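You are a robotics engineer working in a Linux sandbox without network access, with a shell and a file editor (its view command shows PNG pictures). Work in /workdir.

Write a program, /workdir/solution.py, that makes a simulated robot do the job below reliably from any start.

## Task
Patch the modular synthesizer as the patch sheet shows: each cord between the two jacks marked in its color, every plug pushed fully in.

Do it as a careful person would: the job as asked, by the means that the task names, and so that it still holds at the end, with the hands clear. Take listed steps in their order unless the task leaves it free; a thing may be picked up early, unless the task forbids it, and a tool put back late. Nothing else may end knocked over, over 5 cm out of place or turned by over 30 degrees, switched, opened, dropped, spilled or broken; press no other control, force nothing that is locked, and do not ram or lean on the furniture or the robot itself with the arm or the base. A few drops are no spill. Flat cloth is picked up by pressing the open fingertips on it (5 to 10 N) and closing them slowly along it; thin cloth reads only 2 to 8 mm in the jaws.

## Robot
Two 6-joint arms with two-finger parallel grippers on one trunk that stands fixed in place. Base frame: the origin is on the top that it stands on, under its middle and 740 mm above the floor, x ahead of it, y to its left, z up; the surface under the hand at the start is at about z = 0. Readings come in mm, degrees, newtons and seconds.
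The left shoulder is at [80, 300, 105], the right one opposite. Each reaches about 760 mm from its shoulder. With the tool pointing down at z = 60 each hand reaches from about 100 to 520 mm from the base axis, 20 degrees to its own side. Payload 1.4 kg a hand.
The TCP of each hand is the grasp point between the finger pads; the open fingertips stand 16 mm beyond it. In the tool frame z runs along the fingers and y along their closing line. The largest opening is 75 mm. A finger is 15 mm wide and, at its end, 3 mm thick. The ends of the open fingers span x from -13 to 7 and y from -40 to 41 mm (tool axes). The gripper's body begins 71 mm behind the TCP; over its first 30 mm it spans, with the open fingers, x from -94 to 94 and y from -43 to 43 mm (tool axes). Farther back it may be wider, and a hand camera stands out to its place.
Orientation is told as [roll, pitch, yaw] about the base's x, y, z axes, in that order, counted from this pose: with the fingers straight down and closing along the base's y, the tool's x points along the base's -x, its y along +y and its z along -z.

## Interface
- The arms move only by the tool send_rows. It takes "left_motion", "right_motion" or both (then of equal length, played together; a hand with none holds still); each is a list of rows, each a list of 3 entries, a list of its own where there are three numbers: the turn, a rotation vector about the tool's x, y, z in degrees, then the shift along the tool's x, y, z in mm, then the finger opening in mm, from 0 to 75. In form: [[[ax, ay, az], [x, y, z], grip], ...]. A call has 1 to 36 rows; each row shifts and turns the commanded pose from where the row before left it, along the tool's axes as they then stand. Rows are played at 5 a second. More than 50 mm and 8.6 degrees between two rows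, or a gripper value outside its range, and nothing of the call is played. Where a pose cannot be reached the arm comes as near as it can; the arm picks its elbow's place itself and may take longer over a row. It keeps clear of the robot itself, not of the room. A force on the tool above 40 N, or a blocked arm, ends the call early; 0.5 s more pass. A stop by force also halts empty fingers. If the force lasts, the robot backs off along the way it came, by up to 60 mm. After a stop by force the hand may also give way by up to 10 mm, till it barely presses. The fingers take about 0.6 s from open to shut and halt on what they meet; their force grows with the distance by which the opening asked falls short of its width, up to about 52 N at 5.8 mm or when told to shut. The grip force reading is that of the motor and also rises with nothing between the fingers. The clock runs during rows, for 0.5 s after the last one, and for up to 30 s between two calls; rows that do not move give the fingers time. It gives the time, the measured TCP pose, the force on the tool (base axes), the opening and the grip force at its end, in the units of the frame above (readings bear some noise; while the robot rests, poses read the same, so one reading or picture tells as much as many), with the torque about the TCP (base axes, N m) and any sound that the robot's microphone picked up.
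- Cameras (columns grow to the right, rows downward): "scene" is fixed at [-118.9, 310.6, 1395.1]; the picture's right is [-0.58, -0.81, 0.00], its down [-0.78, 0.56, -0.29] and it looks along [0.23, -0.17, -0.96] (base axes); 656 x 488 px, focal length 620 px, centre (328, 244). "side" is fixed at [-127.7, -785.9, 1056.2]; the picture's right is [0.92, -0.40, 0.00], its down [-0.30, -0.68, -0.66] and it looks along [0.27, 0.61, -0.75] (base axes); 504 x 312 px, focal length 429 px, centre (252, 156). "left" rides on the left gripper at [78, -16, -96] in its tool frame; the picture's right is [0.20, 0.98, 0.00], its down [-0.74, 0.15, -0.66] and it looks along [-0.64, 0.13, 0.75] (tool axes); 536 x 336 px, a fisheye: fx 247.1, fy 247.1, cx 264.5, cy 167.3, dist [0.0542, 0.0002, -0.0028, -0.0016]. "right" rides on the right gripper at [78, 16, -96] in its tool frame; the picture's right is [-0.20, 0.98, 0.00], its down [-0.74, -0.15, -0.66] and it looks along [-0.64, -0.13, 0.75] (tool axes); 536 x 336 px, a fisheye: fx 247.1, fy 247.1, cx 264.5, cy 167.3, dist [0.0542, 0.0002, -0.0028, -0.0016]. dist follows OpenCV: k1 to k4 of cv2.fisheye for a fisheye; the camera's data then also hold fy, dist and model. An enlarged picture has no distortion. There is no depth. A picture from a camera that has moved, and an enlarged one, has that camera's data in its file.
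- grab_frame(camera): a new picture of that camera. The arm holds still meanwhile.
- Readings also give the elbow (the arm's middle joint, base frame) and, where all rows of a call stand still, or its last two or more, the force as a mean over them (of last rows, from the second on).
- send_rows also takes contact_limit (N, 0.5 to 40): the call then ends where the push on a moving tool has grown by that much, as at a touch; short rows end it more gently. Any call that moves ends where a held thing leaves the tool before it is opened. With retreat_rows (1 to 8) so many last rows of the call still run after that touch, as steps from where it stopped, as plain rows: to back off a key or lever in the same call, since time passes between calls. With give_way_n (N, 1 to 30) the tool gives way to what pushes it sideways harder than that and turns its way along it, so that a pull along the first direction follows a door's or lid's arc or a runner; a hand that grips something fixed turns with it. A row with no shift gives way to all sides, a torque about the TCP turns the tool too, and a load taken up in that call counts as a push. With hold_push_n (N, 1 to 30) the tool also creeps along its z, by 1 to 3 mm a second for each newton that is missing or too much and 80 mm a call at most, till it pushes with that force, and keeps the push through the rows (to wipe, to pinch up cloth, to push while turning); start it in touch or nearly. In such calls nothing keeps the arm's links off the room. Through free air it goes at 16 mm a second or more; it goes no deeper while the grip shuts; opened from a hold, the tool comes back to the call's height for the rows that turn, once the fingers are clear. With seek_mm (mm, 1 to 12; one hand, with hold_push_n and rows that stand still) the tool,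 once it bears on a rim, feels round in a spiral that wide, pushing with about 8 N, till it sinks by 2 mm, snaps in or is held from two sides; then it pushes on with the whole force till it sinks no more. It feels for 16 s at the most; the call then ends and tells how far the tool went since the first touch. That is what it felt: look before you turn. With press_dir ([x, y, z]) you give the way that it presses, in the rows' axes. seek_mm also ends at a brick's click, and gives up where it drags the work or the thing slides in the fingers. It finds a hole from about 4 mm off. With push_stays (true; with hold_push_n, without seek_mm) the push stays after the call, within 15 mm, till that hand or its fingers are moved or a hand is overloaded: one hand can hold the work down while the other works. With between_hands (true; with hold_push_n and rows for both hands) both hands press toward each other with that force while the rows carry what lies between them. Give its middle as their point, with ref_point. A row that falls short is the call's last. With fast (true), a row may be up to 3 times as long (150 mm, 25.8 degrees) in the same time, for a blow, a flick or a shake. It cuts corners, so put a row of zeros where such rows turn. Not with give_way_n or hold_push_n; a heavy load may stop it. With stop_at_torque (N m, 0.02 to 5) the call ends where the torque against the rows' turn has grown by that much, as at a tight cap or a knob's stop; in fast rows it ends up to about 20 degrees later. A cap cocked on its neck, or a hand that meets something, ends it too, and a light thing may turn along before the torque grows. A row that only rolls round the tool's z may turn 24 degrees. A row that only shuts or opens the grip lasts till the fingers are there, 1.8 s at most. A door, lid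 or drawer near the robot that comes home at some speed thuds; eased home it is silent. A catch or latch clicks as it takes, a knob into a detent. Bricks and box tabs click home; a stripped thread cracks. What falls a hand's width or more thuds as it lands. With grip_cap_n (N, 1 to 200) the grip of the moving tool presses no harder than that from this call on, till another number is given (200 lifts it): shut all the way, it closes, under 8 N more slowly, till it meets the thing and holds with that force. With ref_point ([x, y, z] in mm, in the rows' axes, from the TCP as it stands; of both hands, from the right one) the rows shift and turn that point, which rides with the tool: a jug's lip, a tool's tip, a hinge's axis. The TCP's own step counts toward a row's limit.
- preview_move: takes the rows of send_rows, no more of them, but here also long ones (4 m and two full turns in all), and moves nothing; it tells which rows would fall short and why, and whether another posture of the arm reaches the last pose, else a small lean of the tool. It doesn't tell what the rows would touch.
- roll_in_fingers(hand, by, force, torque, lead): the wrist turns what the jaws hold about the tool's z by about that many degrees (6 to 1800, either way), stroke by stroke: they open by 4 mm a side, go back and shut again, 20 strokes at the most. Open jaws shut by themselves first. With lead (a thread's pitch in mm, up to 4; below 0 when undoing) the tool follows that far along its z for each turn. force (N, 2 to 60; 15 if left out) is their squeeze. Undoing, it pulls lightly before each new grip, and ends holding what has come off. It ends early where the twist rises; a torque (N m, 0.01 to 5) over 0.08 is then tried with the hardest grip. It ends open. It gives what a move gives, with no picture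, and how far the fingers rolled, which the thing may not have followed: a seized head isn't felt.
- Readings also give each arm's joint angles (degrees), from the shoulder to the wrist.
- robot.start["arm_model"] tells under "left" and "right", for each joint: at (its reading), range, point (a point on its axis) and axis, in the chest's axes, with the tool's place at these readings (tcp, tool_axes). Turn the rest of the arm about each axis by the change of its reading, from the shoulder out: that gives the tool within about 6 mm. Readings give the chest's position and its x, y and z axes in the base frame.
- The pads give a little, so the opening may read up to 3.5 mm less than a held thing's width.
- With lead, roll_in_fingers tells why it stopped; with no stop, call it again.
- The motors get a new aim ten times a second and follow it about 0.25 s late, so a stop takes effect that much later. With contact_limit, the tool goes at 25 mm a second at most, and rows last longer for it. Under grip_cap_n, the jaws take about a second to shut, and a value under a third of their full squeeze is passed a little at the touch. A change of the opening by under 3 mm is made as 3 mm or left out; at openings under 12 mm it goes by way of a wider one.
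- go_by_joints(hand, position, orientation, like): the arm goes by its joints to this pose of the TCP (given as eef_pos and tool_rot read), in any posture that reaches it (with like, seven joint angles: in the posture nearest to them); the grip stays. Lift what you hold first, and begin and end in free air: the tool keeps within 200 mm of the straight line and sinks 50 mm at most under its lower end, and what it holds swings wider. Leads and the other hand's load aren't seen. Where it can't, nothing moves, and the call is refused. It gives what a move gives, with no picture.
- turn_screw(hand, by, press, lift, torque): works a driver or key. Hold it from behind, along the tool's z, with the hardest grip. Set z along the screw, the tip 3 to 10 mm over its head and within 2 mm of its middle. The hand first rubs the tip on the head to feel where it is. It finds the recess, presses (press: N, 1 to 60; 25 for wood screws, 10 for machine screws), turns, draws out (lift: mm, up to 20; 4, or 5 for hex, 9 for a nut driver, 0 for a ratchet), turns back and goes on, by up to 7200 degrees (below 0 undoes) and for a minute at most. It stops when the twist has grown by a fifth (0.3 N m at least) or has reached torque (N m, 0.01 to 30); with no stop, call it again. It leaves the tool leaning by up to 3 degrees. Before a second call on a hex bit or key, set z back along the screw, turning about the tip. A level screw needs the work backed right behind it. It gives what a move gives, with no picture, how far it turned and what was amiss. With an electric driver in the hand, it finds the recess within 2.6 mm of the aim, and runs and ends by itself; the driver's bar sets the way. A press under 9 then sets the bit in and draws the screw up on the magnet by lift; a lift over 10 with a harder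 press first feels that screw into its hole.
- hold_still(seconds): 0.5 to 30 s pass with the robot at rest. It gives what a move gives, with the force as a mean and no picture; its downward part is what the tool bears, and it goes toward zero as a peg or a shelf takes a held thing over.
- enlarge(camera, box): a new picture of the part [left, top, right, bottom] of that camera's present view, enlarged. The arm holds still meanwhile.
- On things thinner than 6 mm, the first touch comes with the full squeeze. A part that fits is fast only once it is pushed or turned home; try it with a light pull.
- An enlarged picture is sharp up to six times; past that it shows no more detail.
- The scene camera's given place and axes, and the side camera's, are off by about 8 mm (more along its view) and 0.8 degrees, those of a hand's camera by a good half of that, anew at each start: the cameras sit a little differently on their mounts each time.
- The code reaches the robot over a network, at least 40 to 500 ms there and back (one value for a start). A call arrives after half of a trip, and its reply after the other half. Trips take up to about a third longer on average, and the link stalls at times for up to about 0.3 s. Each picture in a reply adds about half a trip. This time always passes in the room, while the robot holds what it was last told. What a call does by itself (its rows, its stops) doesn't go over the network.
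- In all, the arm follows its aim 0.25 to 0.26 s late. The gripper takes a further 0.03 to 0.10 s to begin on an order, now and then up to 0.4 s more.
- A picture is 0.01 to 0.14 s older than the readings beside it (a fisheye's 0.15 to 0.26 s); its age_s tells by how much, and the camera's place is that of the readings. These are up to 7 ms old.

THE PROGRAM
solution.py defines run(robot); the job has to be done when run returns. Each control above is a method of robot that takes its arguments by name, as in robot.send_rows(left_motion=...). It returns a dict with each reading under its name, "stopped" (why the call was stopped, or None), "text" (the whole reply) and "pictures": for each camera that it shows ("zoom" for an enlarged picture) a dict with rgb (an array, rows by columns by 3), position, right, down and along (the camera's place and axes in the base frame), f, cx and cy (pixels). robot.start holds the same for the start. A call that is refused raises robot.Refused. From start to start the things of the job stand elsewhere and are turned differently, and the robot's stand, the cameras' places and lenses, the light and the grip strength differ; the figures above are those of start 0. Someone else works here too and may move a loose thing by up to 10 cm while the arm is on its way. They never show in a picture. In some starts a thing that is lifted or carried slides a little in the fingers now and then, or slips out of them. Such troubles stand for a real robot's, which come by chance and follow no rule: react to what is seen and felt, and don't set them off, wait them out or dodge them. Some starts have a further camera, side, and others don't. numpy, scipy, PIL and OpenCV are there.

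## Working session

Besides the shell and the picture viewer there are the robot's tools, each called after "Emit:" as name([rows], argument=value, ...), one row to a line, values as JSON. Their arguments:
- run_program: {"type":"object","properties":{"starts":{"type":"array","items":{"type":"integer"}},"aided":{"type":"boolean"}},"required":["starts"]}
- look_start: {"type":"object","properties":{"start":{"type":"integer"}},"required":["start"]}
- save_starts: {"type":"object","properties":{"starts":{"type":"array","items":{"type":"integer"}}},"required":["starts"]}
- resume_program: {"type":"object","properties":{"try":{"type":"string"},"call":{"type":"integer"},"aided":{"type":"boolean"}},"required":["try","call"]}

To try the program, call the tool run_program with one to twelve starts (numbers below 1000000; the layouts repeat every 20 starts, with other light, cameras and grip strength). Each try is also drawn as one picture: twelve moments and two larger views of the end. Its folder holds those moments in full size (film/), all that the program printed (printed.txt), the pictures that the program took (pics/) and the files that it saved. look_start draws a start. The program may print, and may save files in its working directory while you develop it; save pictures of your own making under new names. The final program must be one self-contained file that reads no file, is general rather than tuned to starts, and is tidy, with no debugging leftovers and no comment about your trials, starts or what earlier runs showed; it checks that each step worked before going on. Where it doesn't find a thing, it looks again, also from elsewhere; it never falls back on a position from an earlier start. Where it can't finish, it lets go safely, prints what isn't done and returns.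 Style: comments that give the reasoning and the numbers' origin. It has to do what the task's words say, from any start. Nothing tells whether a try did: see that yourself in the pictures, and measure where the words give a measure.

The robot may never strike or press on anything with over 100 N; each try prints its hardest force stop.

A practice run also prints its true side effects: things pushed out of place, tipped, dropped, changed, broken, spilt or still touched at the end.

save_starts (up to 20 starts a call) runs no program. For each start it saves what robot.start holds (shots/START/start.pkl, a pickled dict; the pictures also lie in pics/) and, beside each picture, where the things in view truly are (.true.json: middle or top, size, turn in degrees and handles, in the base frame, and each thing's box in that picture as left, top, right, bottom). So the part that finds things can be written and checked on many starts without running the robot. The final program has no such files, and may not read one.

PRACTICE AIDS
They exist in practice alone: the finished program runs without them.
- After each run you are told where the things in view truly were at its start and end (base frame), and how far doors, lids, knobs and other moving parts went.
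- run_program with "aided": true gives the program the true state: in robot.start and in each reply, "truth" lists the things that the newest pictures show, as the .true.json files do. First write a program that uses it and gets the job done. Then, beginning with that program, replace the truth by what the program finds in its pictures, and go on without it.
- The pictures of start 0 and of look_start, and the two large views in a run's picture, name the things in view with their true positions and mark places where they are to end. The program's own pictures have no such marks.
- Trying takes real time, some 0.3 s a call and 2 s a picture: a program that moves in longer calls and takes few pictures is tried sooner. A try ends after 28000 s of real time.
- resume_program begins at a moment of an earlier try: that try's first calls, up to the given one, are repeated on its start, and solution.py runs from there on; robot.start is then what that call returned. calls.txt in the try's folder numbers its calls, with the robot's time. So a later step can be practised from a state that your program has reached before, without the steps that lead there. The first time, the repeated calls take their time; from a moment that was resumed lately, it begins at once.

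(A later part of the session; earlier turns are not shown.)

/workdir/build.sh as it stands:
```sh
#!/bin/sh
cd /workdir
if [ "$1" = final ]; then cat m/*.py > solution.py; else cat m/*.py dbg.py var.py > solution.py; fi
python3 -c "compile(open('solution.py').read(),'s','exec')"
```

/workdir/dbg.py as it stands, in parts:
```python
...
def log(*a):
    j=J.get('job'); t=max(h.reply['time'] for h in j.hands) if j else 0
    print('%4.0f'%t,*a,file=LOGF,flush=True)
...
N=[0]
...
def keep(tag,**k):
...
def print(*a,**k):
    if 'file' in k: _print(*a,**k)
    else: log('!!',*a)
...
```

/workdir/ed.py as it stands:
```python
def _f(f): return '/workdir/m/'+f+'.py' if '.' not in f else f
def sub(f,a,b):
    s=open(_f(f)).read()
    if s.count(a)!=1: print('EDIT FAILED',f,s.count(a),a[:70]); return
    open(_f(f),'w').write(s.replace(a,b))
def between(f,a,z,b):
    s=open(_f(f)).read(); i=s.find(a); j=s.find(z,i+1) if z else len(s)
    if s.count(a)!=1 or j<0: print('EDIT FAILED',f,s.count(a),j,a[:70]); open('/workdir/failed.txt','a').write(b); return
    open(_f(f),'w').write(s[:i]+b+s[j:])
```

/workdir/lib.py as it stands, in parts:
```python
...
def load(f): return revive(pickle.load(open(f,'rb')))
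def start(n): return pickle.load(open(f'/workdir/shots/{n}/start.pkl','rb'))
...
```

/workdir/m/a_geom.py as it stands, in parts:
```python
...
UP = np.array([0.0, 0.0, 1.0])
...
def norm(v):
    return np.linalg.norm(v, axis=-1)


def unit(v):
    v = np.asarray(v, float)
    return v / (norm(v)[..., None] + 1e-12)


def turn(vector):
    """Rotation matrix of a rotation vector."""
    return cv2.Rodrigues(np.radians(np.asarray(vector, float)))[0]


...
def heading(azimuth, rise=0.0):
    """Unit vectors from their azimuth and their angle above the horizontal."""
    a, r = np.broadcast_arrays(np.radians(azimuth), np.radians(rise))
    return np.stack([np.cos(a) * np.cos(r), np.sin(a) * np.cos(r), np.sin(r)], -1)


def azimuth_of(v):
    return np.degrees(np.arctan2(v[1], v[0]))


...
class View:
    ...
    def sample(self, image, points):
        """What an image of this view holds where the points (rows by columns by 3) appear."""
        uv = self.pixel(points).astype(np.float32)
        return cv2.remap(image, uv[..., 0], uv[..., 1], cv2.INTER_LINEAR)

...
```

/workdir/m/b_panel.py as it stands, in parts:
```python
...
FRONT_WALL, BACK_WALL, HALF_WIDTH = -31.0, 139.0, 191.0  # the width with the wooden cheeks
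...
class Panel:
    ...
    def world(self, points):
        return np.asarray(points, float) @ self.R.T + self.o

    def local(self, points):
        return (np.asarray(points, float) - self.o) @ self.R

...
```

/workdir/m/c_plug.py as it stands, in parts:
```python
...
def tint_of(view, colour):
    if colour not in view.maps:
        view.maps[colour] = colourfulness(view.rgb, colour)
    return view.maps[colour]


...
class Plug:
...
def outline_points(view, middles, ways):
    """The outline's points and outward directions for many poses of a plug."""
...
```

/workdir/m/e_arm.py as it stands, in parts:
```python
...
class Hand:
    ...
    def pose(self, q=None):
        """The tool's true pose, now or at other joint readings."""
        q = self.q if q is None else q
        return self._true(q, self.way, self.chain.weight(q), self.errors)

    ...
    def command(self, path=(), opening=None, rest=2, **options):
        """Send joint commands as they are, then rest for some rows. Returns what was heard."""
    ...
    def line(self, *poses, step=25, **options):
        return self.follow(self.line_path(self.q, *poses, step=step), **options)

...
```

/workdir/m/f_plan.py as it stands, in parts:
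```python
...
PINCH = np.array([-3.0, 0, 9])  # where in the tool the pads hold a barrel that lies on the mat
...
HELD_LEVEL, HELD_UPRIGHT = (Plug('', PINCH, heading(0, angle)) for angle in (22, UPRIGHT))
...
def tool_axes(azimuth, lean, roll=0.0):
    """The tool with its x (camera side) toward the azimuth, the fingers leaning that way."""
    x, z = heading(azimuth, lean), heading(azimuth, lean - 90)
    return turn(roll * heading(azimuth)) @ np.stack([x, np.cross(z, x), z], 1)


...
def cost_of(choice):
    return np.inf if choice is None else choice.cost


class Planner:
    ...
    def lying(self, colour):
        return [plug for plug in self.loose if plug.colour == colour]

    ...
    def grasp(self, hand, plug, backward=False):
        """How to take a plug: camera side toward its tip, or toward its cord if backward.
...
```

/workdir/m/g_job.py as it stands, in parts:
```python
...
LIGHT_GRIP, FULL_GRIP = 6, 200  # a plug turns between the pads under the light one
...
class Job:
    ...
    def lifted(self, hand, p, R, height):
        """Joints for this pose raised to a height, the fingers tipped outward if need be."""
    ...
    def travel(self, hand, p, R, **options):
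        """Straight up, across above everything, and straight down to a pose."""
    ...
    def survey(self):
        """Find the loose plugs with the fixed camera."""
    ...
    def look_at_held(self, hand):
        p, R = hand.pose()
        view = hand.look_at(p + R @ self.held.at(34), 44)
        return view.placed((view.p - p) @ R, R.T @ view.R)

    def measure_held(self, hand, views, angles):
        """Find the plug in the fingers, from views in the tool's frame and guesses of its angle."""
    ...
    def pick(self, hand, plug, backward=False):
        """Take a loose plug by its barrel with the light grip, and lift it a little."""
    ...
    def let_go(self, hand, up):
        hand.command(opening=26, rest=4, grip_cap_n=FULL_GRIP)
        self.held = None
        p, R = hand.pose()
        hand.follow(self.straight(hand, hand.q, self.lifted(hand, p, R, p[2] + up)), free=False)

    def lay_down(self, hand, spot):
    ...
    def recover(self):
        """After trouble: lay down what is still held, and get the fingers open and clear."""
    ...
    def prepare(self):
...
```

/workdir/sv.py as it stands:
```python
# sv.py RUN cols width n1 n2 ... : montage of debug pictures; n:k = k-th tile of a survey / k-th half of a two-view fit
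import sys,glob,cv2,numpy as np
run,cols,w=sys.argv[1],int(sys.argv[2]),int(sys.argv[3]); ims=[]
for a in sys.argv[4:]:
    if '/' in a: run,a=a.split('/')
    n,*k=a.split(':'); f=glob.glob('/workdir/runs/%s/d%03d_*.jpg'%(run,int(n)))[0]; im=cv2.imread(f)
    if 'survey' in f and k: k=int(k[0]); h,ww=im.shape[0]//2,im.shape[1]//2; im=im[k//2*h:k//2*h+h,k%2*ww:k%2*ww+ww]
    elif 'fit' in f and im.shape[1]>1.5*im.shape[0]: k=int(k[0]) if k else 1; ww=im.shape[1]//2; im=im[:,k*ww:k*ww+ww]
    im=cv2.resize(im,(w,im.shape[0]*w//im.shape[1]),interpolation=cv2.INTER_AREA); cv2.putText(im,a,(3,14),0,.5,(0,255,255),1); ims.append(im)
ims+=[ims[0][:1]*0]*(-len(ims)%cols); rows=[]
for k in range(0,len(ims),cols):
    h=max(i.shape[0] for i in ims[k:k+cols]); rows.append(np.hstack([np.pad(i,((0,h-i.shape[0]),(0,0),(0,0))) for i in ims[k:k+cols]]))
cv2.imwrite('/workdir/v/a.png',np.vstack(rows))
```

```bash
cd /workdir; cat > e1.py <<'E'
from ed import *
# memory: blurred layers shared between colours
between('c_plug','''    if (colour, blur) not in view.maps:''','''    step = step * (view.sees''','''    if blur not in view.maps:
        # The logarithm makes an edge in the gripper's shadow count as much as one in the light.
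        view.maps[blur] = cv2.GaussianBlur(np.log(view.rgb + np.float32(20)) / 3, (0, 0), blur)
    if (colour, blur) not in view.maps:
        view.maps[colour, blur] = cv2.GaussianBlur(tint_of(view, colour), (0, 0), blur)
    points, outward = outline_points(view, middles, ways)
    inside, outside = points - width * outward, points + width * outward
    step = np.dstack([view.sample(layer, inside) - view.sample(layer, outside)
                      for layer in (view.maps[colour, blur], view.maps[blur])])
''')
E
python3 e1.py; cat > var.py <<'E'
def VARIANT(s):
    seed=int(s.robot.start['pictures']['scene']['rgb'].sum())%1000
    TP={}
    def truth(hand,tag):
        r=s.robot.grab_frame(camera=hand.side); p,R=hand.pose(); pl=s.panel.local(p+R@PINCH)
        c=[t for t in r.get('truth',[]) if t['name']==s.held.colour+' patch plug']
        out=''
        if c:
            loc=[(np.array(t['centre'])-TP['o'])@TP['R'] for t in c]; k=int(np.argmin([norm(l-pl) for l in loc])); l=loc[k]; dip=90-c[k].get('tilt',0)
            w=unit(R[:,0]*[1,1,0])@s.panel.R; w=w*np.cos(np.radians(dip))-UP*np.sin(np.radians(dip))
            mid=(s.panel.world(l-14*w)-p)@R; tip=l+36*w
            out='dip%.0f tip%.0f,%.0f mid%.0f,%.0f'%(dip,tip[0]-BACK_WALL,tip[2],mid[0],mid[2]); J['tr']=dict(l=l,t=c[k],p=s.panel.local(p),R=s.panel.R.T@R)
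        log('   %s pin%.0f,%.0f l%.0f'%(tag,pl[0]-BACK_WALL,pl[2],-np.degrees(np.arcsin(R[2,0]))),out,'w%.1f'%hand.width)
    def swing(hand,other,grip,rises,depth,ff,split):
        choice=s.plan.swing(hand,s.held,other)
        (p,R),*arc,clear=choice.poses
        p=p-(depth-21)*UP; arc=[(P+(r-r0-depth+21)*UP,Q) for (P,Q),r,r0 in zip(arc,rises,(4,4,1))]
        toward=unit(R[:,0]*[1,1,0])
        s.travel(hand,p-12*toward,R)
        log('   y%.0f q'%s.panel.local(p)[1],hand.q.round().astype(int),'err',hand.pose()[0]-p+12*toward)
        if split: truth(hand,'down')
        hand.command(rest=1,grip_cap_n=grip)
        hand.line((p-3*toward,R))
        truth(hand,'start')
        force=ff*grip
        if split:
            for a in arc: hand.line(a,step=5,free=False,push=(PINCH,force*toward)); truth(hand,'arc')
        else: hand.line(*arc,step=5,free=False,push=(PINCH,force*toward))
        p,R=arc[-1]
        for _ in range(3):
            short=(p-hand.pose()[0])@toward
            if short<2: break
            force+=0.25*short
            hand.line((p,R),step=4,free=False,push=(PINCH,force*toward))
        if not split: truth(hand,'end')
        hand.line((clear[0],R),free=False); hand.command(rest=4,grip_cap_n=FULL_GRIP)
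        s.held=Plug(s.held.colour,s.held.middle+[-4,0,3],HELD_UPRIGHT.way)
        views=[]
        for P,lean in((clear[0]+16*UP,23),(clear[0]+16*UP,5),(s.panel.world([40,s.panel.local(clear[0])[1],65]),23)):
            Q=tool_axes(azimuth_of(R[:,0]),-lean)
            try:
                if P[2]>120: hand.swing(s.lifted(hand,clear[0],R,150))
                hand.swing(s.lifted(hand,P,Q,0))
            except Unreachable: continue
            views.append(s.look_at_held(hand))
        truth(hand,'after')
        N[0]+=1; keep('meas',views=views,guess=s.held,tr=J.get('tr'))
        s.measure_held(hand,views,(67,45,15))
    def work():
        global LIGHT_GRIP
        s.prepare(); s.survey()
        T=[t for l in J['truth'] for t in l]
        a,b=(np.mean(np.unique([t['centre'] for t in T if t['name']==c+' patch plug'],axis=0),0) for c in('yellow','red'))
        yy=unit(a-b); yaw=azimuth_of(yy)-90; TP['R']=turn(yaw*UP); TP['o']=a-245*yy+4*heading(yaw)+45*UP; log('true panel',TP['o'],yaw)
        V=[(g,r,d,f) for g in(6,4,3) for r,d,f in(((4,4,1),21,.5),((1,-1,-4),23,.33),((2,2,0),27,.33))]
        for n in range(12):
            c=['blue','orange','green','red','yellow','purple'][n%6]
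            if n: s.survey()
            ways=[(cost_of(s.plan.grasp(h,p)),h,p) for h in s.hands for p in s.plan.lying(c)]
            if not ways: continue
            cost,h,p=min(ways,key=lambda w:w[0])
            if cost==np.inf: continue
            g,r,d,f=V[(seed+n*4)%9]; LIGHT_GRIP=g; log('TRY',c,g,r,d,f)
            try:
                s.pick(h,p); swing(h,p.middle,g,r,d,f,n%2==seed%2)
                s.travel(h,*(lambda q:(q[0]+25*UP,q[1]))(s.plan.grasp(h,p).poses[0])) if 0 else None
                s.lay_down(h,Plug(c,p.middle*[1,1,0]+16*UP,unit(p.way*[1,1,0])))
            except Trouble as t:
                log('!!',t)
                try: s.recover()
                except Trouble as t: log('!!',t); s.let_go(h,20)
    s.work=work
E
./build.sh; python3 - <<'E'
from lib import *
d=load(sorted(glob.glob('runs/020_start11/k*_survey.pkl'))[0]); print(type(d['truth']),len(d['truth']),type(d['truth'][0]),[t for t in d['truth'][-1] if 'plug' in t['name']][:1])
d=load(sorted(glob.glob('runs/020_start11/k*_survey.pkl'))[-1]); print([t for t in d['truth'][-2] if 'plug' in t['name']][:9:2])
E
```

```text
<class 'list'> 4 <class 'list'> [{'name': 'red patch plug', 'centre': [256.0, -75.0, 16.0], 'size': [14.0, 14.0, 72.0], 'yaw': -90.0, 'tilt': 90, 'foot_top_z': [9.0, 23.0]}]
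[{'name': 'red patch plug', 'centre': [266.0, 364.0, 67.0], 'size': [14.0, 14.0, 72.0], 'yaw': -126.0, 'tilt': 0, 'foot_top_z': [31.0, 103.0]}, {'name': 'yellow patch plug', 'centre': [271.0, 321.0, 67.0], 'size': [14.0, 14.0, 72.0], 'yaw': -127.0, 'tilt': 0, 'foot_top_z': [31.0, 103.0]}, {'name': 'blue patch plug', 'centre': [277.0, 277.0, 67.0], 'size': [14.0, 14.0, 72.0], 'yaw': 167.0, 'tilt': 0, 'foot_top_z': [31.0, 103.0]}, {'name': 'green patch plug', 'centre': [327.0, -7.0, 40.0], 'size': [14.0, 14.0, 72.0], 'yaw': -13.0, 'tilt': 121, 'foot_top_z': [13.0, 66.0]}, {'name': 'orange patch plug', 'centre': [289.0, 10.0, 30.0], 'size': [14.0, 14.0, 72.0], 'yaw': -36.0, 'tilt': 57, 'foot_top_z': [3.0, 57.0]}]
```

Emit:
run_program(starts=[11,22,66,45,155], aided=true)

```text
start 11: the program ran to its end; ended at 988 s after 576 calls; force stops 0; side effects: none; picture: runs/021_start11/film.png
truly, at the start (base frame, mm): red patch cord middle [384.0, -95.0, 12.0]; red patch plug middle [256.0, -75.0, 16.0], turned -90.0 degrees; red patch plug middle [256.0, -115.0, 16.0], turned -90.0 degrees; yellow patch cord middle [384.0, 475.0, 12.0]; yellow patch plug middle [256.0, 495.0, 16.0], turned -90.0 degrees; yellow patch plug middle [256.0, 455.0, 16.0], turned -90.0 degrees; blue patch cord middle [384.0, 635.0, 12.0]; blue patch plug middle [256.0, 655.0, 16.0], turned -90.0 degrees; blue patch plug middle [256.0, 615.0, 16.0], turned -90.0 degrees; green patch cord middle [384.0, 555.0, 12.0]; green patch plug middle [256.0, 575.0, 16.0], turned -90.0 degrees; green patch plug middle [256.0, 535.0, 16.0], turned -90.0 degrees; orange patch cord middle [384.0, -175.0, 12.0]; orange patch plug middle [256.0, -155.0, 16.0], turned -90.0 degrees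; orange patch plug middle [256.0, -195.0, 16.0], turned -90.0 degrees; purple patch cord middle [384.0, -15.0, 12.0]
truly, at the end (base frame, mm): red patch cord middle [489.0, -56.0, 14.0]; red patch plug middle [356.0, -80.0, 16.0], turned 101.0 degrees; red patch plug middle [391.0, -111.0, 16.0], turned 128.0 degrees; yellow patch cord middle [388.0, 479.0, 43.0]; yellow patch plug middle [431.0, 402.0, 31.0], turned 6.0 degrees; yellow patch plug middle [276.0, 453.0, 16.0], turned -45.0 degrees; blue patch cord middle [430.0, 606.0, 20.0]; blue patch plug middle [293.0, 564.0, 16.0], turned -128.0 degrees; blue patch plug middle [532.0, 498.0, 16.0], turned 2.0 degrees; green patch cord middle [481.0, 505.0, 23.0]; green patch plug middle [411.0, 560.0, 16.0], turned 124.0 degrees; green patch plug middle [349.0, 436.0, 19.0], turned 109.0 degrees; orange patch cord middle [398.0, -224.0, 26.0]; orange patch plug middle [313.0, -139.0, 16.0], turned 46.0 degrees; orange patch plug middle [290.0, -217.0, 16.0], turned 131.0 degrees; purple patch cord middle [523.0, 34.0, 68.0]

start 22: the program ran to its end; ended at 1071 s after 618 calls; force stops 0; side effects: none; picture: runs/021_start22/film.png
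truly, at the start (base frame, mm): red patch cord middle [319.0, -152.0, 12.0]; red patch plug middle [192.0, -127.0, 16.0], turned -92.0 degrees; red patch plug middle [190.0, -167.0, 16.0], turned -92.0 degrees; yellow patch cord middle [339.0, 418.0, 12.0]; yellow patch plug middle [212.0, 442.0, 16.0], turned -92.0 degrees; yellow patch plug middle [211.0, 402.0, 16.0], turned -92.0 degrees; blue patch cord middle [345.0, 578.0, 12.0]; blue patch plug middle [218.0, 602.0, 16.0], turned -92.0 degrees; blue patch plug middle [216.0, 562.0, 16.0], turned -92.0 degrees; green patch cord middle [342.0, 498.0, 12.0]; green patch plug middle [215.0, 522.0, 16.0], turned -92.0 degrees; green patch plug middle [213.0, 482.0, 16.0], turned -92.0 degrees; orange patch cord middle [316.0, -232.0, 12.0]; orange patch plug middle [189.0, -207.0, 16.0], turned -92.0 degrees; orange patch plug middle [188.0, -247.0, 16.0], turned -92.0 degrees; purple patch cord middle [322.0, -72.0, 12.0]
truly, at the end (base frame, mm): red patch cord middle [393.0, -91.0, 15.0]; red patch plug middle [301.0, -96.0, 17.0], turned 47.0 degrees; red patch plug middle [282.0, -149.0, 18.0], turned 128.0 degrees; yellow patch cord middle [324.0, 448.0, 33.0]; yellow patch plug middle [259.0, 444.0, 18.0], turned -13.0 degrees; yellow patch plug middle [204.0, 388.0, 18.0], turned 127.0 degrees; blue patch cord middle [354.0, 614.0, 11.0]; blue patch plug middle [260.0, 596.0, 17.0], turned 28.0 degrees; blue patch plug middle [269.0, 535.0, 16.0], turned 143.0 degrees; green patch cord middle [398.0, 366.0, 13.0]; green patch plug middle [408.0, 462.0, 16.0], turned 121.0 degrees; green patch plug middle [358.0, 471.0, 16.0], turned 171.0 degrees; orange patch cord middle [399.0, -76.0, 25.0];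 orange patch plug middle [340.0, -35.0, 16.0], turned -15.0 degrees; orange patch plug middle [312.0, -164.0, 16.0], turned 141.0 degrees; purple patch cord middle [316.0, -54.0, 27.0]

start 66: the program ran to its end; ended at 939 s after 576 calls; force stops 0; side effects: none; picture: runs/021_start66/film.png
truly, at the start (base frame, mm): red patch cord middle [363.0, -241.0, 12.0]; red patch plug middle [235.0, -220.0, 16.0], turned -90.0 degrees; red patch plug middle [235.0, -260.0, 16.0], turned -90.0 degrees; yellow patch cord middle [366.0, 329.0, 12.0]; yellow patch plug middle [238.0, 350.0, 16.0], turned -90.0 degrees; yellow patch plug middle [238.0, 310.0, 16.0], turned -90.0 degrees; blue patch cord middle [367.0, 489.0, 12.0]; blue patch plug middle [239.0, 510.0, 16.0], turned -90.0 degrees; blue patch plug middle [239.0, 470.0, 16.0], turned -90.0 degrees; green patch cord middle [366.0, 410.0, 12.0]; green patch plug middle [238.0, 430.0, 16.0], turned -90.0 degrees; green patch plug middle [238.0, 390.0, 16.0], turned -90.0 degrees; orange patch cord middle [363.0, -321.0, 12.0]; orange patch plug middle [235.0, -300.0, 16.0], turned -90.0 degrees; orange patch plug middle [235.0, -340.0, 16.0], turned -90.0 degrees; purple patch cord middle [364.0, -161.0, 12.0]
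truly, at the end (base frame, mm): red patch cord middle [364.0, -168.0, 25.0]; red patch plug middle [249.0, -190.0, 16.0], turned -51.0 degrees; red patch plug middle [277.0, -259.0, 16.0], turned -20.0 degrees; yellow patch cord middle [336.0, 351.0, 18.0]; yellow patch plug middle [243.0, 393.0, 17.0], turned 155.0 degrees; yellow patch plug middle [223.0, 292.0, 16.0], turned -87.0 degrees; blue patch cord middle [437.0, 358.0, 16.0]; blue patch plug middle [352.0, 465.0, 16.0], turned 27.0 degrees; blue patch plug middle [418.0, 342.0, 16.0], turned -166.0 degrees; green patch cord middle [384.0, 328.0, 28.0]; green patch plug middle [346.0, 437.0, 16.0], turned 16.0 degrees; green patch plug middle [295.0, 365.0, 16.0], turned 122.0 degrees; orange patch cord middle [434.0, -98.0, 15.0]; orange patch plug middle [391.0, -216.0, 16.0], turned 165.0 degrees; orange patch plug middle [419.0, -221.0, 18.0], turned -179.0 degrees; purple patch cord middle [407.0, -89.0, 51.0]

start 45: the program ran to its end; ended at 1016 s after 575 calls; force stops 0; side effects: none; picture: runs/021_start45/film.png
truly, at the start (base frame, mm): red patch cord middle [375.0, -245.0, 12.0]; red patch plug middle [246.0, -229.0, 16.0], turned -88.0 degrees; red patch plug middle [248.0, -269.0, 16.0], turned -88.0 degrees; yellow patch cord middle [353.0, 325.0, 12.0]; yellow patch plug middle [225.0, 340.0, 16.0], turned -88.0 degrees; yellow patch plug middle [226.0, 300.0, 16.0], turned -88.0 degrees; blue patch cord middle [347.0, 485.0, 12.0]; blue patch plug middle [218.0, 500.0, 16.0], turned -88.0 degrees; blue patch plug middle [220.0, 460.0, 16.0], turned -88.0 degrees; green patch cord middle [350.0, 405.0, 12.0]; green patch plug middle [222.0, 420.0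, 16.0], turned -88.0 degrees; green patch plug middle [223.0, 380.0, 16.0], turned -88.0 degrees; orange patch cord middle [378.0, -324.0, 12.0]; orange patch plug middle [249.0, -309.0, 16.0], turned -88.0 degrees; orange patch plug middle [251.0, -349.0, 16.0], turned -88.0 degrees; purple patch cord middle [372.0, -164.0, 12.0]
truly, at the end (base frame, mm): red patch cord middle [374.0, -268.0, 31.0]; red patch plug middle [249.0, -238.0, 16.0], turned 66.0 degrees; red patch plug middle [287.0, -317.0, 16.0], turned 67.0 degrees; yellow patch cord middle [348.0, 315.0, 12.0]; yellow patch plug middle [263.0, 354.0, 16.0], turned -3.0 degrees; yellow patch plug middle [232.0, 290.0, 21.0], turned 114.0 degrees; blue patch cord middle [385.0, 249.0, 32.0]; blue patch plug middle [462.0, 229.0, 16.0], turned -164.0 degrees; blue patch plug middle [289.0, 348.0, 18.0], turned 60.0 degrees; green patch cord middle [346.0, 291.0, 35.0]; green patch plug middle [265.0, 400.0, 16.0], turned -134.0 degrees; green patch plug middle [379.0, 288.0, 20.0], turned -39.0 degrees; orange patch cord middle [465.0, -210.0, 14.0]; orange patch plug middle [360.0, -256.0, 16.0], turned -34.0 degrees; orange patch plug middle [366.0, -133.0, 16.0], turned -123.0 degrees; purple patch cord middle [367.0, -176.0, 41.0]

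start 155: the program ran to its end; ended at 1002 s after 615 calls; force stops 0; side effects: none; picture: runs/021_start155/film.png
truly, at the start (base frame, mm): red patch cord middle [373.0, -97.0, 12.0]; red patch plug middle [245.0, -77.0, 16.0], turned -90.0 degrees; red patch plug middle [245.0, -117.0, 16.0], turned -90.0 degrees; yellow patch cord middle [371.0, 473.0, 12.0]; yellow patch plug middle [243.0, 493.0, 16.0], turned -90.0 degrees; yellow patch plug middle [243.0, 453.0, 16.0], turned -90.0 degrees; blue patch cord middle [370.0, 633.0, 12.0]; blue patch plug middle [242.0, 653.0, 16.0], turned -90.0 degrees; blue patch plug middle [242.0, 613.0, 16.0], turned -90.0 degrees; green patch cord middle [371.0, 553.0, 12.0]; green patch plug middle [242.0, 573.0, 16.0], turned -90.0 degrees; green patch plug middle [243.0, 533.0, 16.0], turned -90.0 degrees; orange patch cord middle [373.0, -177.0, 12.0]; orange patch plug middle [245.0, -157.0, 16.0], turned -90.0 degrees; orange patch plug middle [245.0, -197.0, 16.0], turned -90.0 degrees; purple patch cord middle [373.0, -17.0, 12.0]
truly, at the end (base frame, mm): red patch cord middle [385.0, -99.0, 18.0]; red patch plug middle [277.0, -45.0, 19.0], turned 58.0 degrees; red patch plug middle [283.0, -112.0, 17.0], turned 162.0 degrees; yellow patch cord middle [436.0, 421.0, 22.0]; yellow patch plug middle [456.0, 298.0, 16.0], turned 96.0 degrees; yellow patch plug middle [261.0, 496.0, 16.0], turned 51.0 degrees; blue patch cord middle [426.0, 673.0, 13.0]; blue patch plug middle [318.0, 600.0, 16.0], turned 103.0 degrees; blue patch plug middle [325.0, 659.0, 16.0], turned 170.0 degrees; green patch cord middle [427.0, 576.0, 14.0]; green patch plug middle [345.0, 481.0, 16.0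], turned -41.0 degrees; green patch plug middle [333.0, 534.0, 16.0], turned -112.0 degrees; orange patch cord middle [478.0, -67.0, 17.0]; orange patch plug middle [315.0, -134.0, 17.0], turned 105.0 degrees; orange patch plug middle [444.0, 72.0, 16.0], turned 75.0 degrees; purple patch cord middle [390.0, 6.0, 58.0]
```

```bash
cd /workdir; cat > x1.sh <<'E'
for s in "$@"; do echo "== $s"; grep -v "SURVEY\|  fit\|picked\|settle\|TEXT\|scene\| pick \| lay \|arc f\|true panel\|cal " runs/$s/log.txt | sed -e 's/  */ /g; s/\[ /[/g; s/^ //; s/; the commanded.*//; s/the [a-z]* arm stopped (stopped//; s/ w1[23]\.[0-9]//; s/, /,/g; s/ q \[.*\] err/ e/' | awk '{t=$1; $1=""; if($2=="TRY") printf "\n%s",$0; else printf " |%s",$0} END{print ""}' | cut -c1-640; done
E
sh x1.sh 021_start11 021_start22
```

```text
== 021_start11

 TRY blue 4 (4,4,1) 21 0.5 | held 4 [-7 12] 0,0 a29 s0.28 | y167 e [0.8 -0.9 -0.3] | down pin41,19 l23 dip23 tip-0,1 mid-8,10 | start pin37,24 l25 dip34 tip1,-3 mid-8,11 | arc pin8,23 l20 dip75 tip4,-25 mid-11,12 | arc pin-0,25 l21 dip83 tip4,-25 mid-12,13 | arc pin-10,25 l22 dip85 tip-0,-26 mid-16,15 | after pin-91,61 l23 dip86 tip-83,10 mid-14,15 | held 6 [-13 16] -0,1 a70 s0.22
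 TRY orange 3 (1,-1,-4) 23 0.33 | held 10 [-3 11] -1,-0 a27 s0.19 w14.2 | !! in row 5 (right hand): the held thing left the tool
 TRY green 6 (2,2,0) 27 0.33 | held 15 [-4 12] 1,-0 a29 s0.22 | y168 e [0.2 -0.4 -1.6] | down pin43,14 l23 dip45 tip12,-22 mid-6,11 | start pin35,16 l23 dip46 tip3,-22 mid-5,12 | arc pin13,23 l21 dip72 tip3,-27 mid-7,13 | arc pin5,26 l22 dip82 tip4,-28 mid-7,15 | arc pin-4,25 l23 dip89 tip3,-28 mid-9,15 | after pin-92,59 l23 dip89 tip-86,5 mid-8,15 | held 17 [-6 14] -0,-0 a68 s0.23
 TRY red 3 (4,4,1) 21 0.5 | held 21 [-3 9] 0,1 a38 s0.24 | y-169 e [2.1 2.6 -4. ] | start pin28,23 l23 dip21 tip-17,5 mid-5,9 | end pin-13,29 l21 dip19 tip-58,13 mid-5,9 | after pin-93,59 l23 dip21 tip-138,40 mid-5,10 | held 23 [-6 13] 1,-1 a-1 s0.30
 TRY yellow 6 (1,-1,-4) 23 0.33 | held 27 [-6 11] 0,-0 a29 s0.24 | y126 e [0.9 -0.7 -0.9] | down pin42,16 l23 dip46 tip13,-18 mid-9,10 | start pin33,17 l23 dip46 tip3,-19 mid-7,11 | arc pin21,25 l23 dip60 tip2,-19 mid-8,12 | arc pin6,25 l23 dip79 tip3,-24 mid-9,12 | arc pin-4,22 l23 dip90 tip4,-28 mid-10,12 | after pin-91,58 l23 dip90 tip-85,7 mid-8,12 | held 29 [-9 16] 0,-0 a66 s0.25
 TRY purple 4 (2,2,0) 27 0.33 | held 33 [-1 10] 0,-0 a15 s0.24 | y-168 e [1.7 -2.3 1.7] | start pin36,10 l36 | end pin-2,28 l24 | after pin-91,58 l23 | held 35 [-5 16] -0,0 a66 s0.21
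 TRY blue 6 (4,4,1) 21 0.5 | held 39 [-6 14] 0,-0 a11 s0.28 | held 40 [3 13] 0,1 a9 s0.30 | y167 e [-1.3 -2.1 -3.7] | down pin49,18 l36 dip43 tip13,-21 mid-0,12 | start pin38,22 l36 dip44 tip1,-18 mid1,13 | arc pin24,32 l32 dip62 tip2,-18 mid-1,15 | arc pin10,38 l27 dip77 tip4,-18 mid-4,18 | arc pin-17,34 l20 dip70 tip-13,-21 mid-19,24 | after pin-93,60 l23 dip68 tip-91,5 mid-18,25 | held 42 [-8 22] -0,14 a88 s0.22
 TRY orange 4 (1,-1,-4) 23 0.33 | held 46 [-2 9] -0,-1 a25 s0.24 | y-164 e [-0.2 -2.4 -5. ] | start pin30,18 l37 dip60 tip8,-25 mid-5,10 | end pin-3,27 l23 dip90 tip4,-25 mid-8,13 | after pin-89,52 l24 dip88 tip-83,0 mid-8,14 | held 48 [-5 12] -0,-1 a67 s0.26
 TRY green 3 (2,2,0) 27 0.33 | held 52 [-3 12] 0,-1 a29 s0.23 | y126 e [-0.5 -1.1 0.2] | down pin43,16 l23 dip37 tip5,-14 mid-5,9 | start pin39,19 l24 dip39 tip2,-14 mid-4,11 | arc pin28,24 l24 dip55 tip2,-18 mid-5,12 | arc pin14,28 l24 dip72 tip3,-22 mid-6,13 | arc pin-2,25 l23 dip89 tip4,-28 mid-8,14 | after pin-92,59 l24 dip89 tip-88,6 mid-7,14 | held 54 [-7 17] -0,0 a64 s0.24
 TRY red 4 (4,4,1) 21 0.5 | !! out of reach
 TRY yellow 3 (1,-1,-4) 23 0.33 | held 61 [-5 12] 1,0 a20 s0.26 | y83 e [2.1 -0.6 1.8] | down pin40,21 l38 dip53 tip17,-18 mid-9,13 | start pin29,18 l37 dip52 tip5,-22 mid-8,13 | arc pin23,26 l34 dip56 tip2,-15 mid-9,13 | arc pin15,29 l30 dip67 tip3,-17 mid-9,13 | arc pin-1,22 l24 dip85 tip4,-29 mid-11,14 | after pin-94,57 l23 dip89 tip-87,5 mid-9,14 | held 63 [-11 19] 0,0 a64 s0.22
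 TRY purple 6 (2,2,0) 27 0.33 | held 67 [-7 6] -2,1 a28 s0.20 | y-167 e [0.3 0.1 2.6] | start pin29,11 l37 | !! in row 10 (right hand): the held thing left the tool | END seated 0 previews None real 912
== 021_start22

 TRY blue 4 (4,4,1) 21 0.5 | held 4 [-4 8] 0,0 a23 s0.27 | y168 e [1.6 -0.8 -0.7] | down pin45,17 l30 dip50 tip14,-20 mid-5,8 | start pin35,17 l30 dip50 tip2,-21 mid-3,8 | arc pin23,26 l28 dip63 tip2,-16 mid-5,8 | arc pin10,31 l26 dip80 tip3,-15 mid-6,8 | arc pin-0,30 l24 dip89 tip3,-18 mid-8,9 | after pin-92,59 l23 dip85 tip-89,10 mid-10,11 | held 6 [-6 9] 0,0 a72 s0.24
 TRY orange 3 (1,-1,-4) 23 0.33 | held 10 [-7 10] -0,-0 a31 s0.23 | y-168 e [1.5 -1.5 -6.7] | start pin36,9 l23 dip39 tip2,-21 mid-7,9 | end pin-3,21 l24 dip89 tip4,-29 mid-10,12 | after pin-92,57 l23 dip90 tip-88,8 mid-8,10 | held 12 [-12 17] -1,1 a65 s0.23
 TRY green 6 (2,2,0) 27 0.33 | held 16 [-6 10] 1,0 a31 s0.21 | y167 e [-0.4 -1. 0.3] | down pin40,14 l23 dip17 tip-7,2 mid-5,6 | start pin36,12 l23 dip15 tip-11,3 mid-5,6 | arc pin4,14 l20 dip10 tip-45,8 mid-4,7 | arc pin-5,17 l20 dip11 tip-53,10 mid-5,7 | arc pin-12,18 l21 dip12 tip-60,10 mid-5,7 | after pin-95,58 l23 dip14 tip-144,48 mid-4,7 | held 18 [-6 12] 1,-1 a-12 s0.26
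 TRY red 3 (4,4,1) 21 0.5 | held 22 [-7 10] -1,0 a32 s0.26 | y-168 e [-0.8 -3.4 -6.3] | start pin30,15 l23 dip10 tip-14,6 mid-7,12 | end pin-9,25 l21 dip9 tip-54,16 mid-7,12 | after pin-92,58 l23 dip11 tip-137,47 mid-7,12 | held 24 [-7 13] -0,-0 a-10 s0.29
 TRY yellow 6 (1,-1,-4) 23 0.33 | held 28 [-5 11] 1,1 a31 s0.22 | y125 e [0.6 -1.4 1.3] | down pin42,20 l23 dip24 tip-4,1 mid-4,7 | start pin34,16 l23 dip17 tip-14,3 mid-4,7 | arc pin8,21 l20 dip14 tip-41,10 mid-3,7 | arc pin-1,23 l21 dip14 tip-50,12 mid-3,8 | arc pin-15,20 l21 dip14 tip-63,10 mid-4,7 | after pin-94,58 l23 dip16 tip-142,46 mid-4,7 | held 30 [-6 12] 1,-0 a-6 s0.27
 TRY purple 4 (2,2,0) 27 0.33 | held 34 [-5 10] -0,-0 a31 s0.23 | y-168 e [4.6 -3.7 -0.3] | start pin40,10 l24 | end pin-3,23 l24 | after pin-93,56 l23 | held 36 [-10 14] -0,1 a67 s0.23
 TRY blue 6 (4,4,1) 21 0.5 | held 40 [-4 9] 0,0 a25 s0.27 | y168 e [-0.2 0.4 -4.9] | down pin42,15 l29 dip53 tip13,-25 mid-4,9 | start pin34,20 l30 dip54 tip6,-19 mid-5,9 | arc pin17,27 l27 dip69 tip2,-20 mid-6,10 | arc pin5,31 l25 dip79 tip3,-18 mid-9,12 | arc pin-4,30 l23 dip89 tip4,-21 mid-10,13 | after pin-95,60 l23 dip87 tip-91,7 mid-9,14 | held 42 [-8 12] -0,1 a65 s0.23
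 TRY orange 4 (1,-1,-4) 23 0.33 | held 46 [-5 10] 0,1 a19 s0.26 | y-169 e [1.3 1.2 0.1] | start pin35,13 l37 dip52 tip9,-26 mid-7,12 | !! in row 5 (right hand): the held thing left the tool
 TRY green 3 (2,2,0) 27 0.33 | held 51 [-4 9] 0,0 a26 s0.24 | y147 e [-1.2 0. -5.3] | down pin39,9 l29 dip52 tip10,-30 mid-5,9 | start pin34,17 l30 dip53 tip4,-23 mid-4,9 | arc pin26,23 l29 dip59 tip3,-19 mid-6,9 | arc pin17,28 l28 dip70 tip3,-18 mid-6,10 | arc pin8,26 l26 dip80 tip4,-22 mid-7,10 | after pin-93,58 l23 dip86 tip-87,8 mid-11,13 | held 53 [-8 12] 0,1 a71 s0.23
 TRY red 4 (4,4,1) 21 0.5 | held 57 [-6 11] -0,-0 a28 s0.26 | y-168 e [2.4 -0.4 -4.9] | start pin29,15 l29 dip51 tip2,-24 mid-6,11 | end pin-5,23 l23 dip88 tip2,-26 mid-11,12 | after pin-92,58 l23 dip87 tip-88,7 mid-9,13 | held 59 [-7 11] 0,0 a71 s0.25
 TRY yellow 3 (1,-1,-4) 23 0.33 | held 63 [-4 8] 0,-0 a27 s0.24 | y147 e [0.2 -0.1 -4.1] | down pin41,14 l30 dip54 tip13,-25 mid-5,8 | start pin33,22 l31 dip55 tip5,-17 mid-5,8 | arc pin27,24 l29 dip58 tip2,-17 mid-6,8 | arc pin16,26 l27 dip71 tip2,-19 mid-6,8 | arc pin1,23 l24 dip87 tip3,-26 mid-8,10 | after pin-95,58 l23 dip90 tip-90,8 mid-8,11 | held 65 [-7 12] 0,-0 a67 s0.24
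 TRY purple 6 (2,2,0) 27 0.33 | held 69 [-2 13] -0,0 a-17 s0.18 | y-168 e [-0.5 -0.5 0.4] | start pin53,-7 l37 | end pin-7,23 l23 | after pin-92,57 l23 | held 71 [-7 14] 1,1 a68 s0.22 | END seated 0 previews 3 real 1009
```

```bash
cd /workdir; sh x1.sh 021_start66 021_start45 021_start155 | sed -e 's/| after pin[^ ]* l2. /| A /; s/| down [^|]*//; s/ tip-[0-9][0-9]*,[0-9]* mid/ mid/' | cut -c1-480
```

```text
== 021_start66

 TRY blue 3 (2,2,0) 27 0.33 | held 4 [-3 11] 1,-0 a27 s0.25 | y167 e [3.9 -3.1 0.7] | start pin31,19 l30 dip54 tip5,-23 mid-6,12 | arc pin15,18 l27 dip72 tip3,-31 mid-6,12 | arc pin5,21 l24 dip84 tip4,-31 mid-6,13 | arc pin-2,22 l23 dip89 tip4,-30 mid-8,13 | A dip89 mid-7,13 | held 6 [-5 13] 0,2 a68 s0.22
 TRY orange 4 (4,4,1) 21 0.5 | held 10 [-7 12] -0,0 a31 s0.23 | y-168 e [-1.8 -3.3 -3.8] | start pin31,18 l23 dip14 mid-7,9 | end pin-13,24 l21 dip12 tip-59,15 mid-6,9 | A dip15 tip-137,46 mid-6,9 | held 12 [-12 15] -1,-0 a2 s0.24
 TRY green 3 (1,-1,-4) 23 0.33 | held 16 [-5 10] 1,-0 a28 s0.24 | y167 e [3.2 -0.8 2.9] | start pin28,13 l29 dip53 tip3,-27 mid-8,11 | arc pin25,26 l29 dip56 tip2,-15 mid-8,11 | arc pin13,30 l27 dip72 tip3,-17 mid-8,11 | arc pin-2,23 l24 dip90 tip4,-27 mid-9,12 | A dip89 mid-8,11 | held 18 [-9 17] 1,0 a65 s0.21
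 TRY red 6 (2,2,0) 27 0.33 | held 22 [-7 11] -1,0 a31 s0.26 | y-167 e [1.2 -2.6 -4.6] | start pin33,8 l23 dip6 mid-8,11 | end pin-18,16 l20 dip3 tip-63,12 mid-7,11 | A dip6 tip-137,51 mid-7,12 | held 24 [-10 14] -1,0 a-8 s0.21
 TRY yellow 3 (4,4,1) 21 0.5 | held 28 [-3 11] 0,-0 a26 s0.22 | y126 e [3. -1.1 -0.1] | start pin31,19 l30 dip53 tip5,-22 mid-6,12 | arc pin22,32 l28 dip62 tip3,-14 mid-6,13 | arc pin8,34 l25 dip80 tip3,-17 mid-6,13 | arc pin-4,31 l23 dip86 tip0,-21 mid-9,14 | A dip85 mid-9,14 | held 30 [-5 14] 1,-0 a72 s0.22
 TRY purple 6 (1,-1,-4) 23 0.33 | held 34 [-5 10] -1,1 a28 s0.22 | y-168 e [0.2 -3.7 -5.1] | start pin31,18 l30 | end pin-3,23 l23 | A | held 36 [-11 19] -0,1 a64 s0.21
 TRY blue 4 (2,2,0) 27 0.33 | held 40 [-5 11] 1,-1 a26 s0.25 | y168 e [1. -0.1 -2.6] | start pin30,17 l30 dip54 tip5,-23 mid-7,11 | arc pin26,24 l29 dip54 tip2,-16 mid-8,12 | arc pin22,30 l28 dip62 tip3,-14 mid-7,11 | arc pin17,30 l28 dip64 tip2,-13 mid-9,11 | !! in row 5 (left hand): the held thing left the tool
 TRY orange 6 (4,4,1) 21 0.5 | !! the orange plug is not where it was seen
 TRY green 4 (1,-1,-4) 23 0.33 | held 48 [-2 9] 1,-1 a33 s0.21 | y105 e [1.7 -1.3 2.2] | start pin33,15 l23 dip54 tip7,-26 mid-5,11 | arc pin25,25 l23 dip58 tip2,-18 mid-6,11 | arc pin12,28 l24 dip75 tip3,-20 mid-7,10 | arc pin2,26 l24 dip87 tip4,-25 mid-7,11 | A dip84 mid-9,13 | held 50 [-5 11] 0,-0 a73 s0.21
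 TRY red 3 (2,2,0) 27 0.33 | held 54 [-6 11] 0,-0 a31 s0.27 | y-168 e [-1.7 -0.2 -4.4] | start pin33,10 l23 dip9 mid-6,9 | end pin-8,21 l22 dip9 tip-55,14 mid-5,9 | A dip10 tip-139,50 mid-6,9 | held 56 [-11 16] -2,0 a-7 s0.27
 TRY yellow 4 (4,4,1) 21 0.5 | held 60 [-4 10] 1,-0 a29 s0.24 | y146 e [0.4 -2.4 -0.7] | start pin37,19 l23 dip47 tip7,-18 mid-7,11 | arc pin24,27 l23 dip57 tip2,-15 mid-7,11 | arc pin13,33 l24 dip69 tip3,-15 mid-9,13 | arc pin5,34 l25 dip77 tip3,-14 mid-11,13 | A dip85 mid-11,15 | held 62 [-8 12] 0,0 a64 s0.22
 TRY purple 3 (1,-1,-4) 23 0.33 | held 66 [-5 10] 1,-0 a40 s0.24 | y-168 e [0.2 -0.7 -2.5] | start pin25,17 l22 | !! in row 4 (right hand): the held thing left the tool | END seated 0 previews 15 real 949
== 021_start45

 TRY blue 4 (4,4,1) 21 0.5 | held 4 [-5 9] 1,-1 a31 s0.26 | y168 e [-0.1 -0.9 -3.4] | start pin35,22 l24 dip45 tip2,-12 mid-6,9 | end pin-4,27 l22 dip88 tip3,-24 mid-11,13 | A dip87 mid-10,14 | held 6 [-7 13] -0,1 a70 s0.22
 TRY orange 3 (1,-1,-4) 23 0.33 | held 10 [-4 9] 0,0 a28 s0.22 | y-168 e [3.9 1.2 0.9] | start pin30,12 l29 dip52 tip3,-26 mid-7,10 | arc pin15,24 l27 dip73 tip3,-22 mid-6,9 | arc pin6,24 l25 dip84 tip4,-24 mid-7,9 | arc pin-3,22 l23 dip89 tip3,-28 mid-10,12 | A dip89 mid-8,13 | held 12 [-9 17] 0,1 a67 s0.22
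 TRY green 6 (2,2,0) 27 0.33 | held 16 [-4 9] 1,-1 a31 s0.21 | y167 e [2.5 -1. 1.4] | start pin34,12 l23 dip46 tip2,-24 mid-6,10 | end pin-2,24 l23 dip90 tip4,-26 mid-8,11 | A dip89 mid-8,11 | held 18 [-8 14] 0,1 a66 s0.22
 TRY red 3 (4,4,1) 21 0.5 | held 22 [-4 9] 1,-0 a29 s0.24 | y-168 e [-0.4 -3.2 -4.5] | start pin37,18 l23 dip44 tip4,-16 mid-6,9 | arc pin24,27 l24 dip58 tip2,-14 mid-7,9 | arc pin11,33 l23 dip74 tip3,-15 mid-8,11 | arc pin-1,30 l24 dip89 tip4,-20 mid-9,11 | A dip88 mid-8,11 | held 24 [-9 15] -0,1 a64 s0.24
 TRY yellow 6 (1,-1,-4) 23 0.33 | held 28 [-11 11] 2,-1 a34 s0.24 | held 29 [-8 8] 2,0 a33 s0.22 | y124 e [3.2 -1.5 0.1] | start pin35,15 l24 dip37 tip1,-12 mid-10,8 | end pin-1,16 l23 dip89 tip4,-28 mid-10,6 | A dip89 mid-8,6 | held 31 [-12 13] 1,-1 a65 s0.28
 TRY purple 4 (2,2,0) 27 0.33 | held 35 [-5 10] 0,-0 a28 s0.23 | y-168 e [1.9 0.9 -2.3] | start pin28,10 l29 | arc pin19,20 l28 | arc pin9,23 l26 | arc pin-2,21 l23 | A | held 37 [-10 17] -0,1 a65 s0.23
 TRY blue 6 (4,4,1) 21 0.5 | held 41 [-5 8] -0,-0 a29 s0.26 | y168 e [1.5 -1.6 -0.9] | start pin34,15 l23 dip50 tip7,-22 mid-8,9 | !! in row 12 (left hand): the held thing left the tool
 TRY orange 4 (1,-1,-4) 23 0.33 | !! in row 4 (right hand): the held thing left the tool
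 TRY green 3 (2,2,0) 27 0.33 | held 50 [-3 9] 0,-0 a23 s0.23 | y168 e [0.7 0.9 -3.1] | start pin36,14 l30 dip52 tip8,-24 mid-5,9 | !! in row 5 (left hand): the held thing left the tool
 TRY red 4 (4,4,1) 21 0.5 | held 55 [-9 14] -1,1 a28 s0.27 | held 56 [-8 13] -1,0 a28 s0.27 | y-168 e [2.1 -0.9 -0.9] | start pin25,21 l30 dip21 mid-7,11 | arc pin1,21 l25 dip16 tip-42,6 mid-7,12 | arc pin-8,24 l22 dip14 tip-52,11 mid-7,11 | arc pin-12,23 l21 dip12 tip-56,13 mid-7,11 | A dip14 tip-135,46 mid-7,12 | held 58 [-8 16] -0,1 a-7 s0.28
 TRY yellow 3 (1,-1,-4) 23 0.33 | held 62 [-5 15] 0,-0 a-6 s0.30 | held 63 [-3 9] 0,0 a21 s0.00 w5.1 | !! the yellow plug is not in the fingers as it should be
 TRY purple 6 (2,2,0) 27 0.33 | held 68 [-3 13] 0,0 a13 s0.26 | y-168 e [2.5 2.2 3.4] | start pin35,8 l36 | arc pin17,21 l32 | arc pin10,27 l29 | arc pin-0,26 l24 | A | held 70 [-11 22] 0,1 a59 s0.26 | END seated 0 previews 9 real 960
== 021_start155

 TRY blue 3 (4,4,1) 21 0.5 | held 4 [-2 10] 1,1 a28 s0.22 | y167 e [-2.3 -1. -5.3] | start pin33,27 l30 dip53 tip3,-15 mid-3,10 | arc pin18,35 l27 dip71 tip3,-15 mid-3,12 | arc pin1,34 l24 dip89 tip4,-20 mid-5,14 | arc pin-10,28 l22 dip76 tip-8,-24 mid-15,17 | A dip73 mid-16,17 | held 6 [-7 14] 1,3 a84 s0.22
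 TRY orange 6 (1,-1,-4) 23 0.33 | held 10 [-5 11] -0,-0 a26 s0.24 | y-168 e [-1.8 -3.4 -6.5] | start pin26,18 l37 dip60 tip6,-26 mid-7,12 | end pin-6,24 l22 dip89 tip3,-27 mid-12,14 | A dip88 mid-8,14 | held 12 [-6 13] 0,-1 a69 s0.24
 TRY green 4 (2,2,0) 27 0.33 | held 16 [-5 9] 2,-0 a29 s0.20 | y166 e [4.9 -2. -0.8] | start pin34,16 l24 dip47 tip3,-19 mid-6,9 | arc pin17,17 l22 dip68 tip2,-28 mid-7,9 | arc pin5,18 l22 dip82 tip3,-31 mid-7,10 | arc pin-1,19 l24 dip89 tip4,-30 mid-9,11 | A dip89 mid-7,11 | held 18 [-8 14] 1,0 a65 s0.23
 TRY red 6 (4,4,1) 21 0.5 | held 22 [-8 11] -0,-1 a31 s0.23 | y-167 e [-1.4 3.1 -1.1] | start pin25,15 l30 dip54 tip1,-25 mid-8,11 | end pin-6,30 l23 dip86 tip0,-19 mid-12,12 | A dip86 mid-10,11 | held 24 [-9 15] -1,-1 a70 s0.24
 TRY yellow 4 (1,-1,-4) 23 0.33 | held 28 [-4 9] 1,1 a28 s0.22 | y124 e [4.9 -0.1 -1.3] | start pin31,22 l31 dip54 tip4,-18 mid-5,10 | arc pin21,24 l28 dip64 tip2,-21 mid-5,11 | arc pin2,21 l24 dip86 tip3,-30 mid-7,12 | arc pin-2,21 l23 dip89 tip3,-30 mid-8,13 | A dip88 mid-9,12 | held 30 [-6 11] 1,1 a68 s0.24
 TRY purple 3 (2,2,0) 27 0.33 | held 34 [-5 12] -0,-0 a30 s0.27 | y-167 e [2.6 -1.9 -3.6] | start pin26,15 l30 | end pin-5,27 l23 | A | held 36 [-9 17] -1,-0 a68 s0.23
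 TRY blue 4 (4,4,1) 21 0.5 | held 40 [-6 10] 2,1 a0 s0.25 | y166 e [1.3 -2.5 1.3] | start pin40,6 l37 dip35 tip1,-21 mid-6,8 | arc pin31,24 l33 dip51 tip1,-14 mid-5,9 | arc pin18,32 l29 dip68 tip3,-11 mid-8,9 | arc pin-3,30 l23 dip90 tip4,-19 mid-10,11 | A dip89 mid-10,12 | held 42 [-9 13] 1,-0 a66 s0.21
 TRY orange 3 (1,-1,-4) 23 0.33 | held 46 [-8 11] -0,-0 a20 s0.23 | y-168 e [1.2 -5.4 -8.4] | start pin27,13 l37 dip53 tip5,-26 mid-10,12 | !! in row 6 (right hand): the held thing left the tool
 TRY green 6 (2,2,0) 27 0.33 | held 51 [-3 11] 1,1 a11 s0.20 | y124 e [1.5 -0.2 -3.6] | start pin39,11 l37 dip45 tip5,-25 mid-4,11 | arc pin21,19 l32 dip65 tip2,-29 mid-4,12 | arc pin7,25 l28 dip79 tip3,-26 mid-7,14 | arc pin-4,27 l24 dip89 tip3,-26 mid-9,15 | A dip90 mid-9,15 | held 53 [-6 14] 0,1 a67 s0.23
 TRY red 3 (4,4,1) 21 0.5 | held 57 [-4 12] 1,0 a28 s0.25 | y-169 e [-0.1 2. -1.8] | start pin29,23 l30 dip53 tip4,-18 mid-7,12 | end pin-6,29 l22 dip89 tip3,-24 mid-11,16 | A dip87 mid-10,15 | held 59 [-7 13] 0,1 a65 s0.25
 TRY yellow 6 (1,-1,-4) 23 0.33 | held 63 [0 8] 1,1 a-28 s0.21 | y83 e [-1.3 2.6 0.2] | start pin59,-15 l37 dip16 tip14,-29 mid-5,11 | arc pin47,9 l33 dip16 tip1,-5 mid-5,10 | arc pin34,30 l31 dip44 tip2,-5 mid-6,11 | arc pin6,33 l26 dip78 tip3,-17 mid-9,13 | !! in row 5 (left hand): the held thing left the tool
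 TRY purple 4 (2,2,0) 27 0.33 | held 68 [-5 8] -1,1 a34 s0.25 | y-168 e [1.6 3.1 0.7] | start pin26,17 l30 | end pin-4,26 l23 | A | held 70 [-8 10] -0,-1 a69 s0.22 | END seated 0 previews 1 real 955
```

```bash
cd /workdir; awk '$1>=2040 && $1<=2146' runs/020_start3/log.txt | cut -c1-150; awk '$2>=2098 && $2<=2136 {printf "%s %s %s | ",$1,$2,substr($4,1,6)} END{print ""}' runs/020_start3/calls.txt; python3 sv.py 020_start3 3 440 1:2 1:3 32:2 141 144 145
```

```text
2048 SURVEY 140 3/4 real 2974
2048  take l 8
2067    no bearings
2067    back 21.5 141
2078    settle [-1.6 -1.8  1.1]
2085 !! Trying again: the blue plug in back jack 1 was not gripped.
2085    scene 142
2098 SURVEY 143 1/4 real 3022
2098  take l 8
2117    no bearings
2117    back 20.25 144
2127    settle [-4.7  0.1 -1.2]
2129 TEXT ['stops so far: 1, the hardest at 139 N', 'stopped in row 5 (left hand): the force on the tool passed its limit at 139 N (the readings are f
2132 !! Trying again: the left arm stopped (stopped in row 5 (left hand): the force on the tool passed its limit at 139 N (the readings are from after
2132    scene 145
2145 SURVEY 146 4/5 b[56 95  7] az44 r13 real 3069
2145 !! Trying again: the blue plug cannot be reached.
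2145    scene 147
2145 SURVEY 148 4/5 b[55 95  7] az44 r13 real 3080
2145 !! Trying again: the blue plug cannot be reached.
2145    scene 149
2145 SURVEY 150 4/5 g[ 88 207 -45] az173 r-2 real 3090
2145  pick l 
1070 2098.5 go_by_ | 1071 2098.9 enlarg | 1072 2099.5 enlarg | 1073 2100.1 enlarg | 1074 2100.7 enlarg | 1075 2105.3 previe | 1076 2105.8 previe | 1077 2106.2 previe | 1078 2106.7 previe | 1079 2107.2 previe | 1080 2107.6 previe | 1081 2108.0 previe | 1082 2108.5 previe | 1083 2110.2 send_r | 1084 2115.4 send_r | 1085 2117.3 send_r | 1086 2117.7 grab_f | 1087 2118.6 enlarg | 1088 2120.7 send_r | 1089 2122.3 send_r | 1090 2123.8 send_r | 1091 2125.3 send_r | 1092 2126.8 send_r | 1093 2129.2 send_r | 1094 2131.0 send_r | 1095 2132.1 go_by_ | 1096 2132.5 enlarg | 1097 2134.6 send_r | 
```

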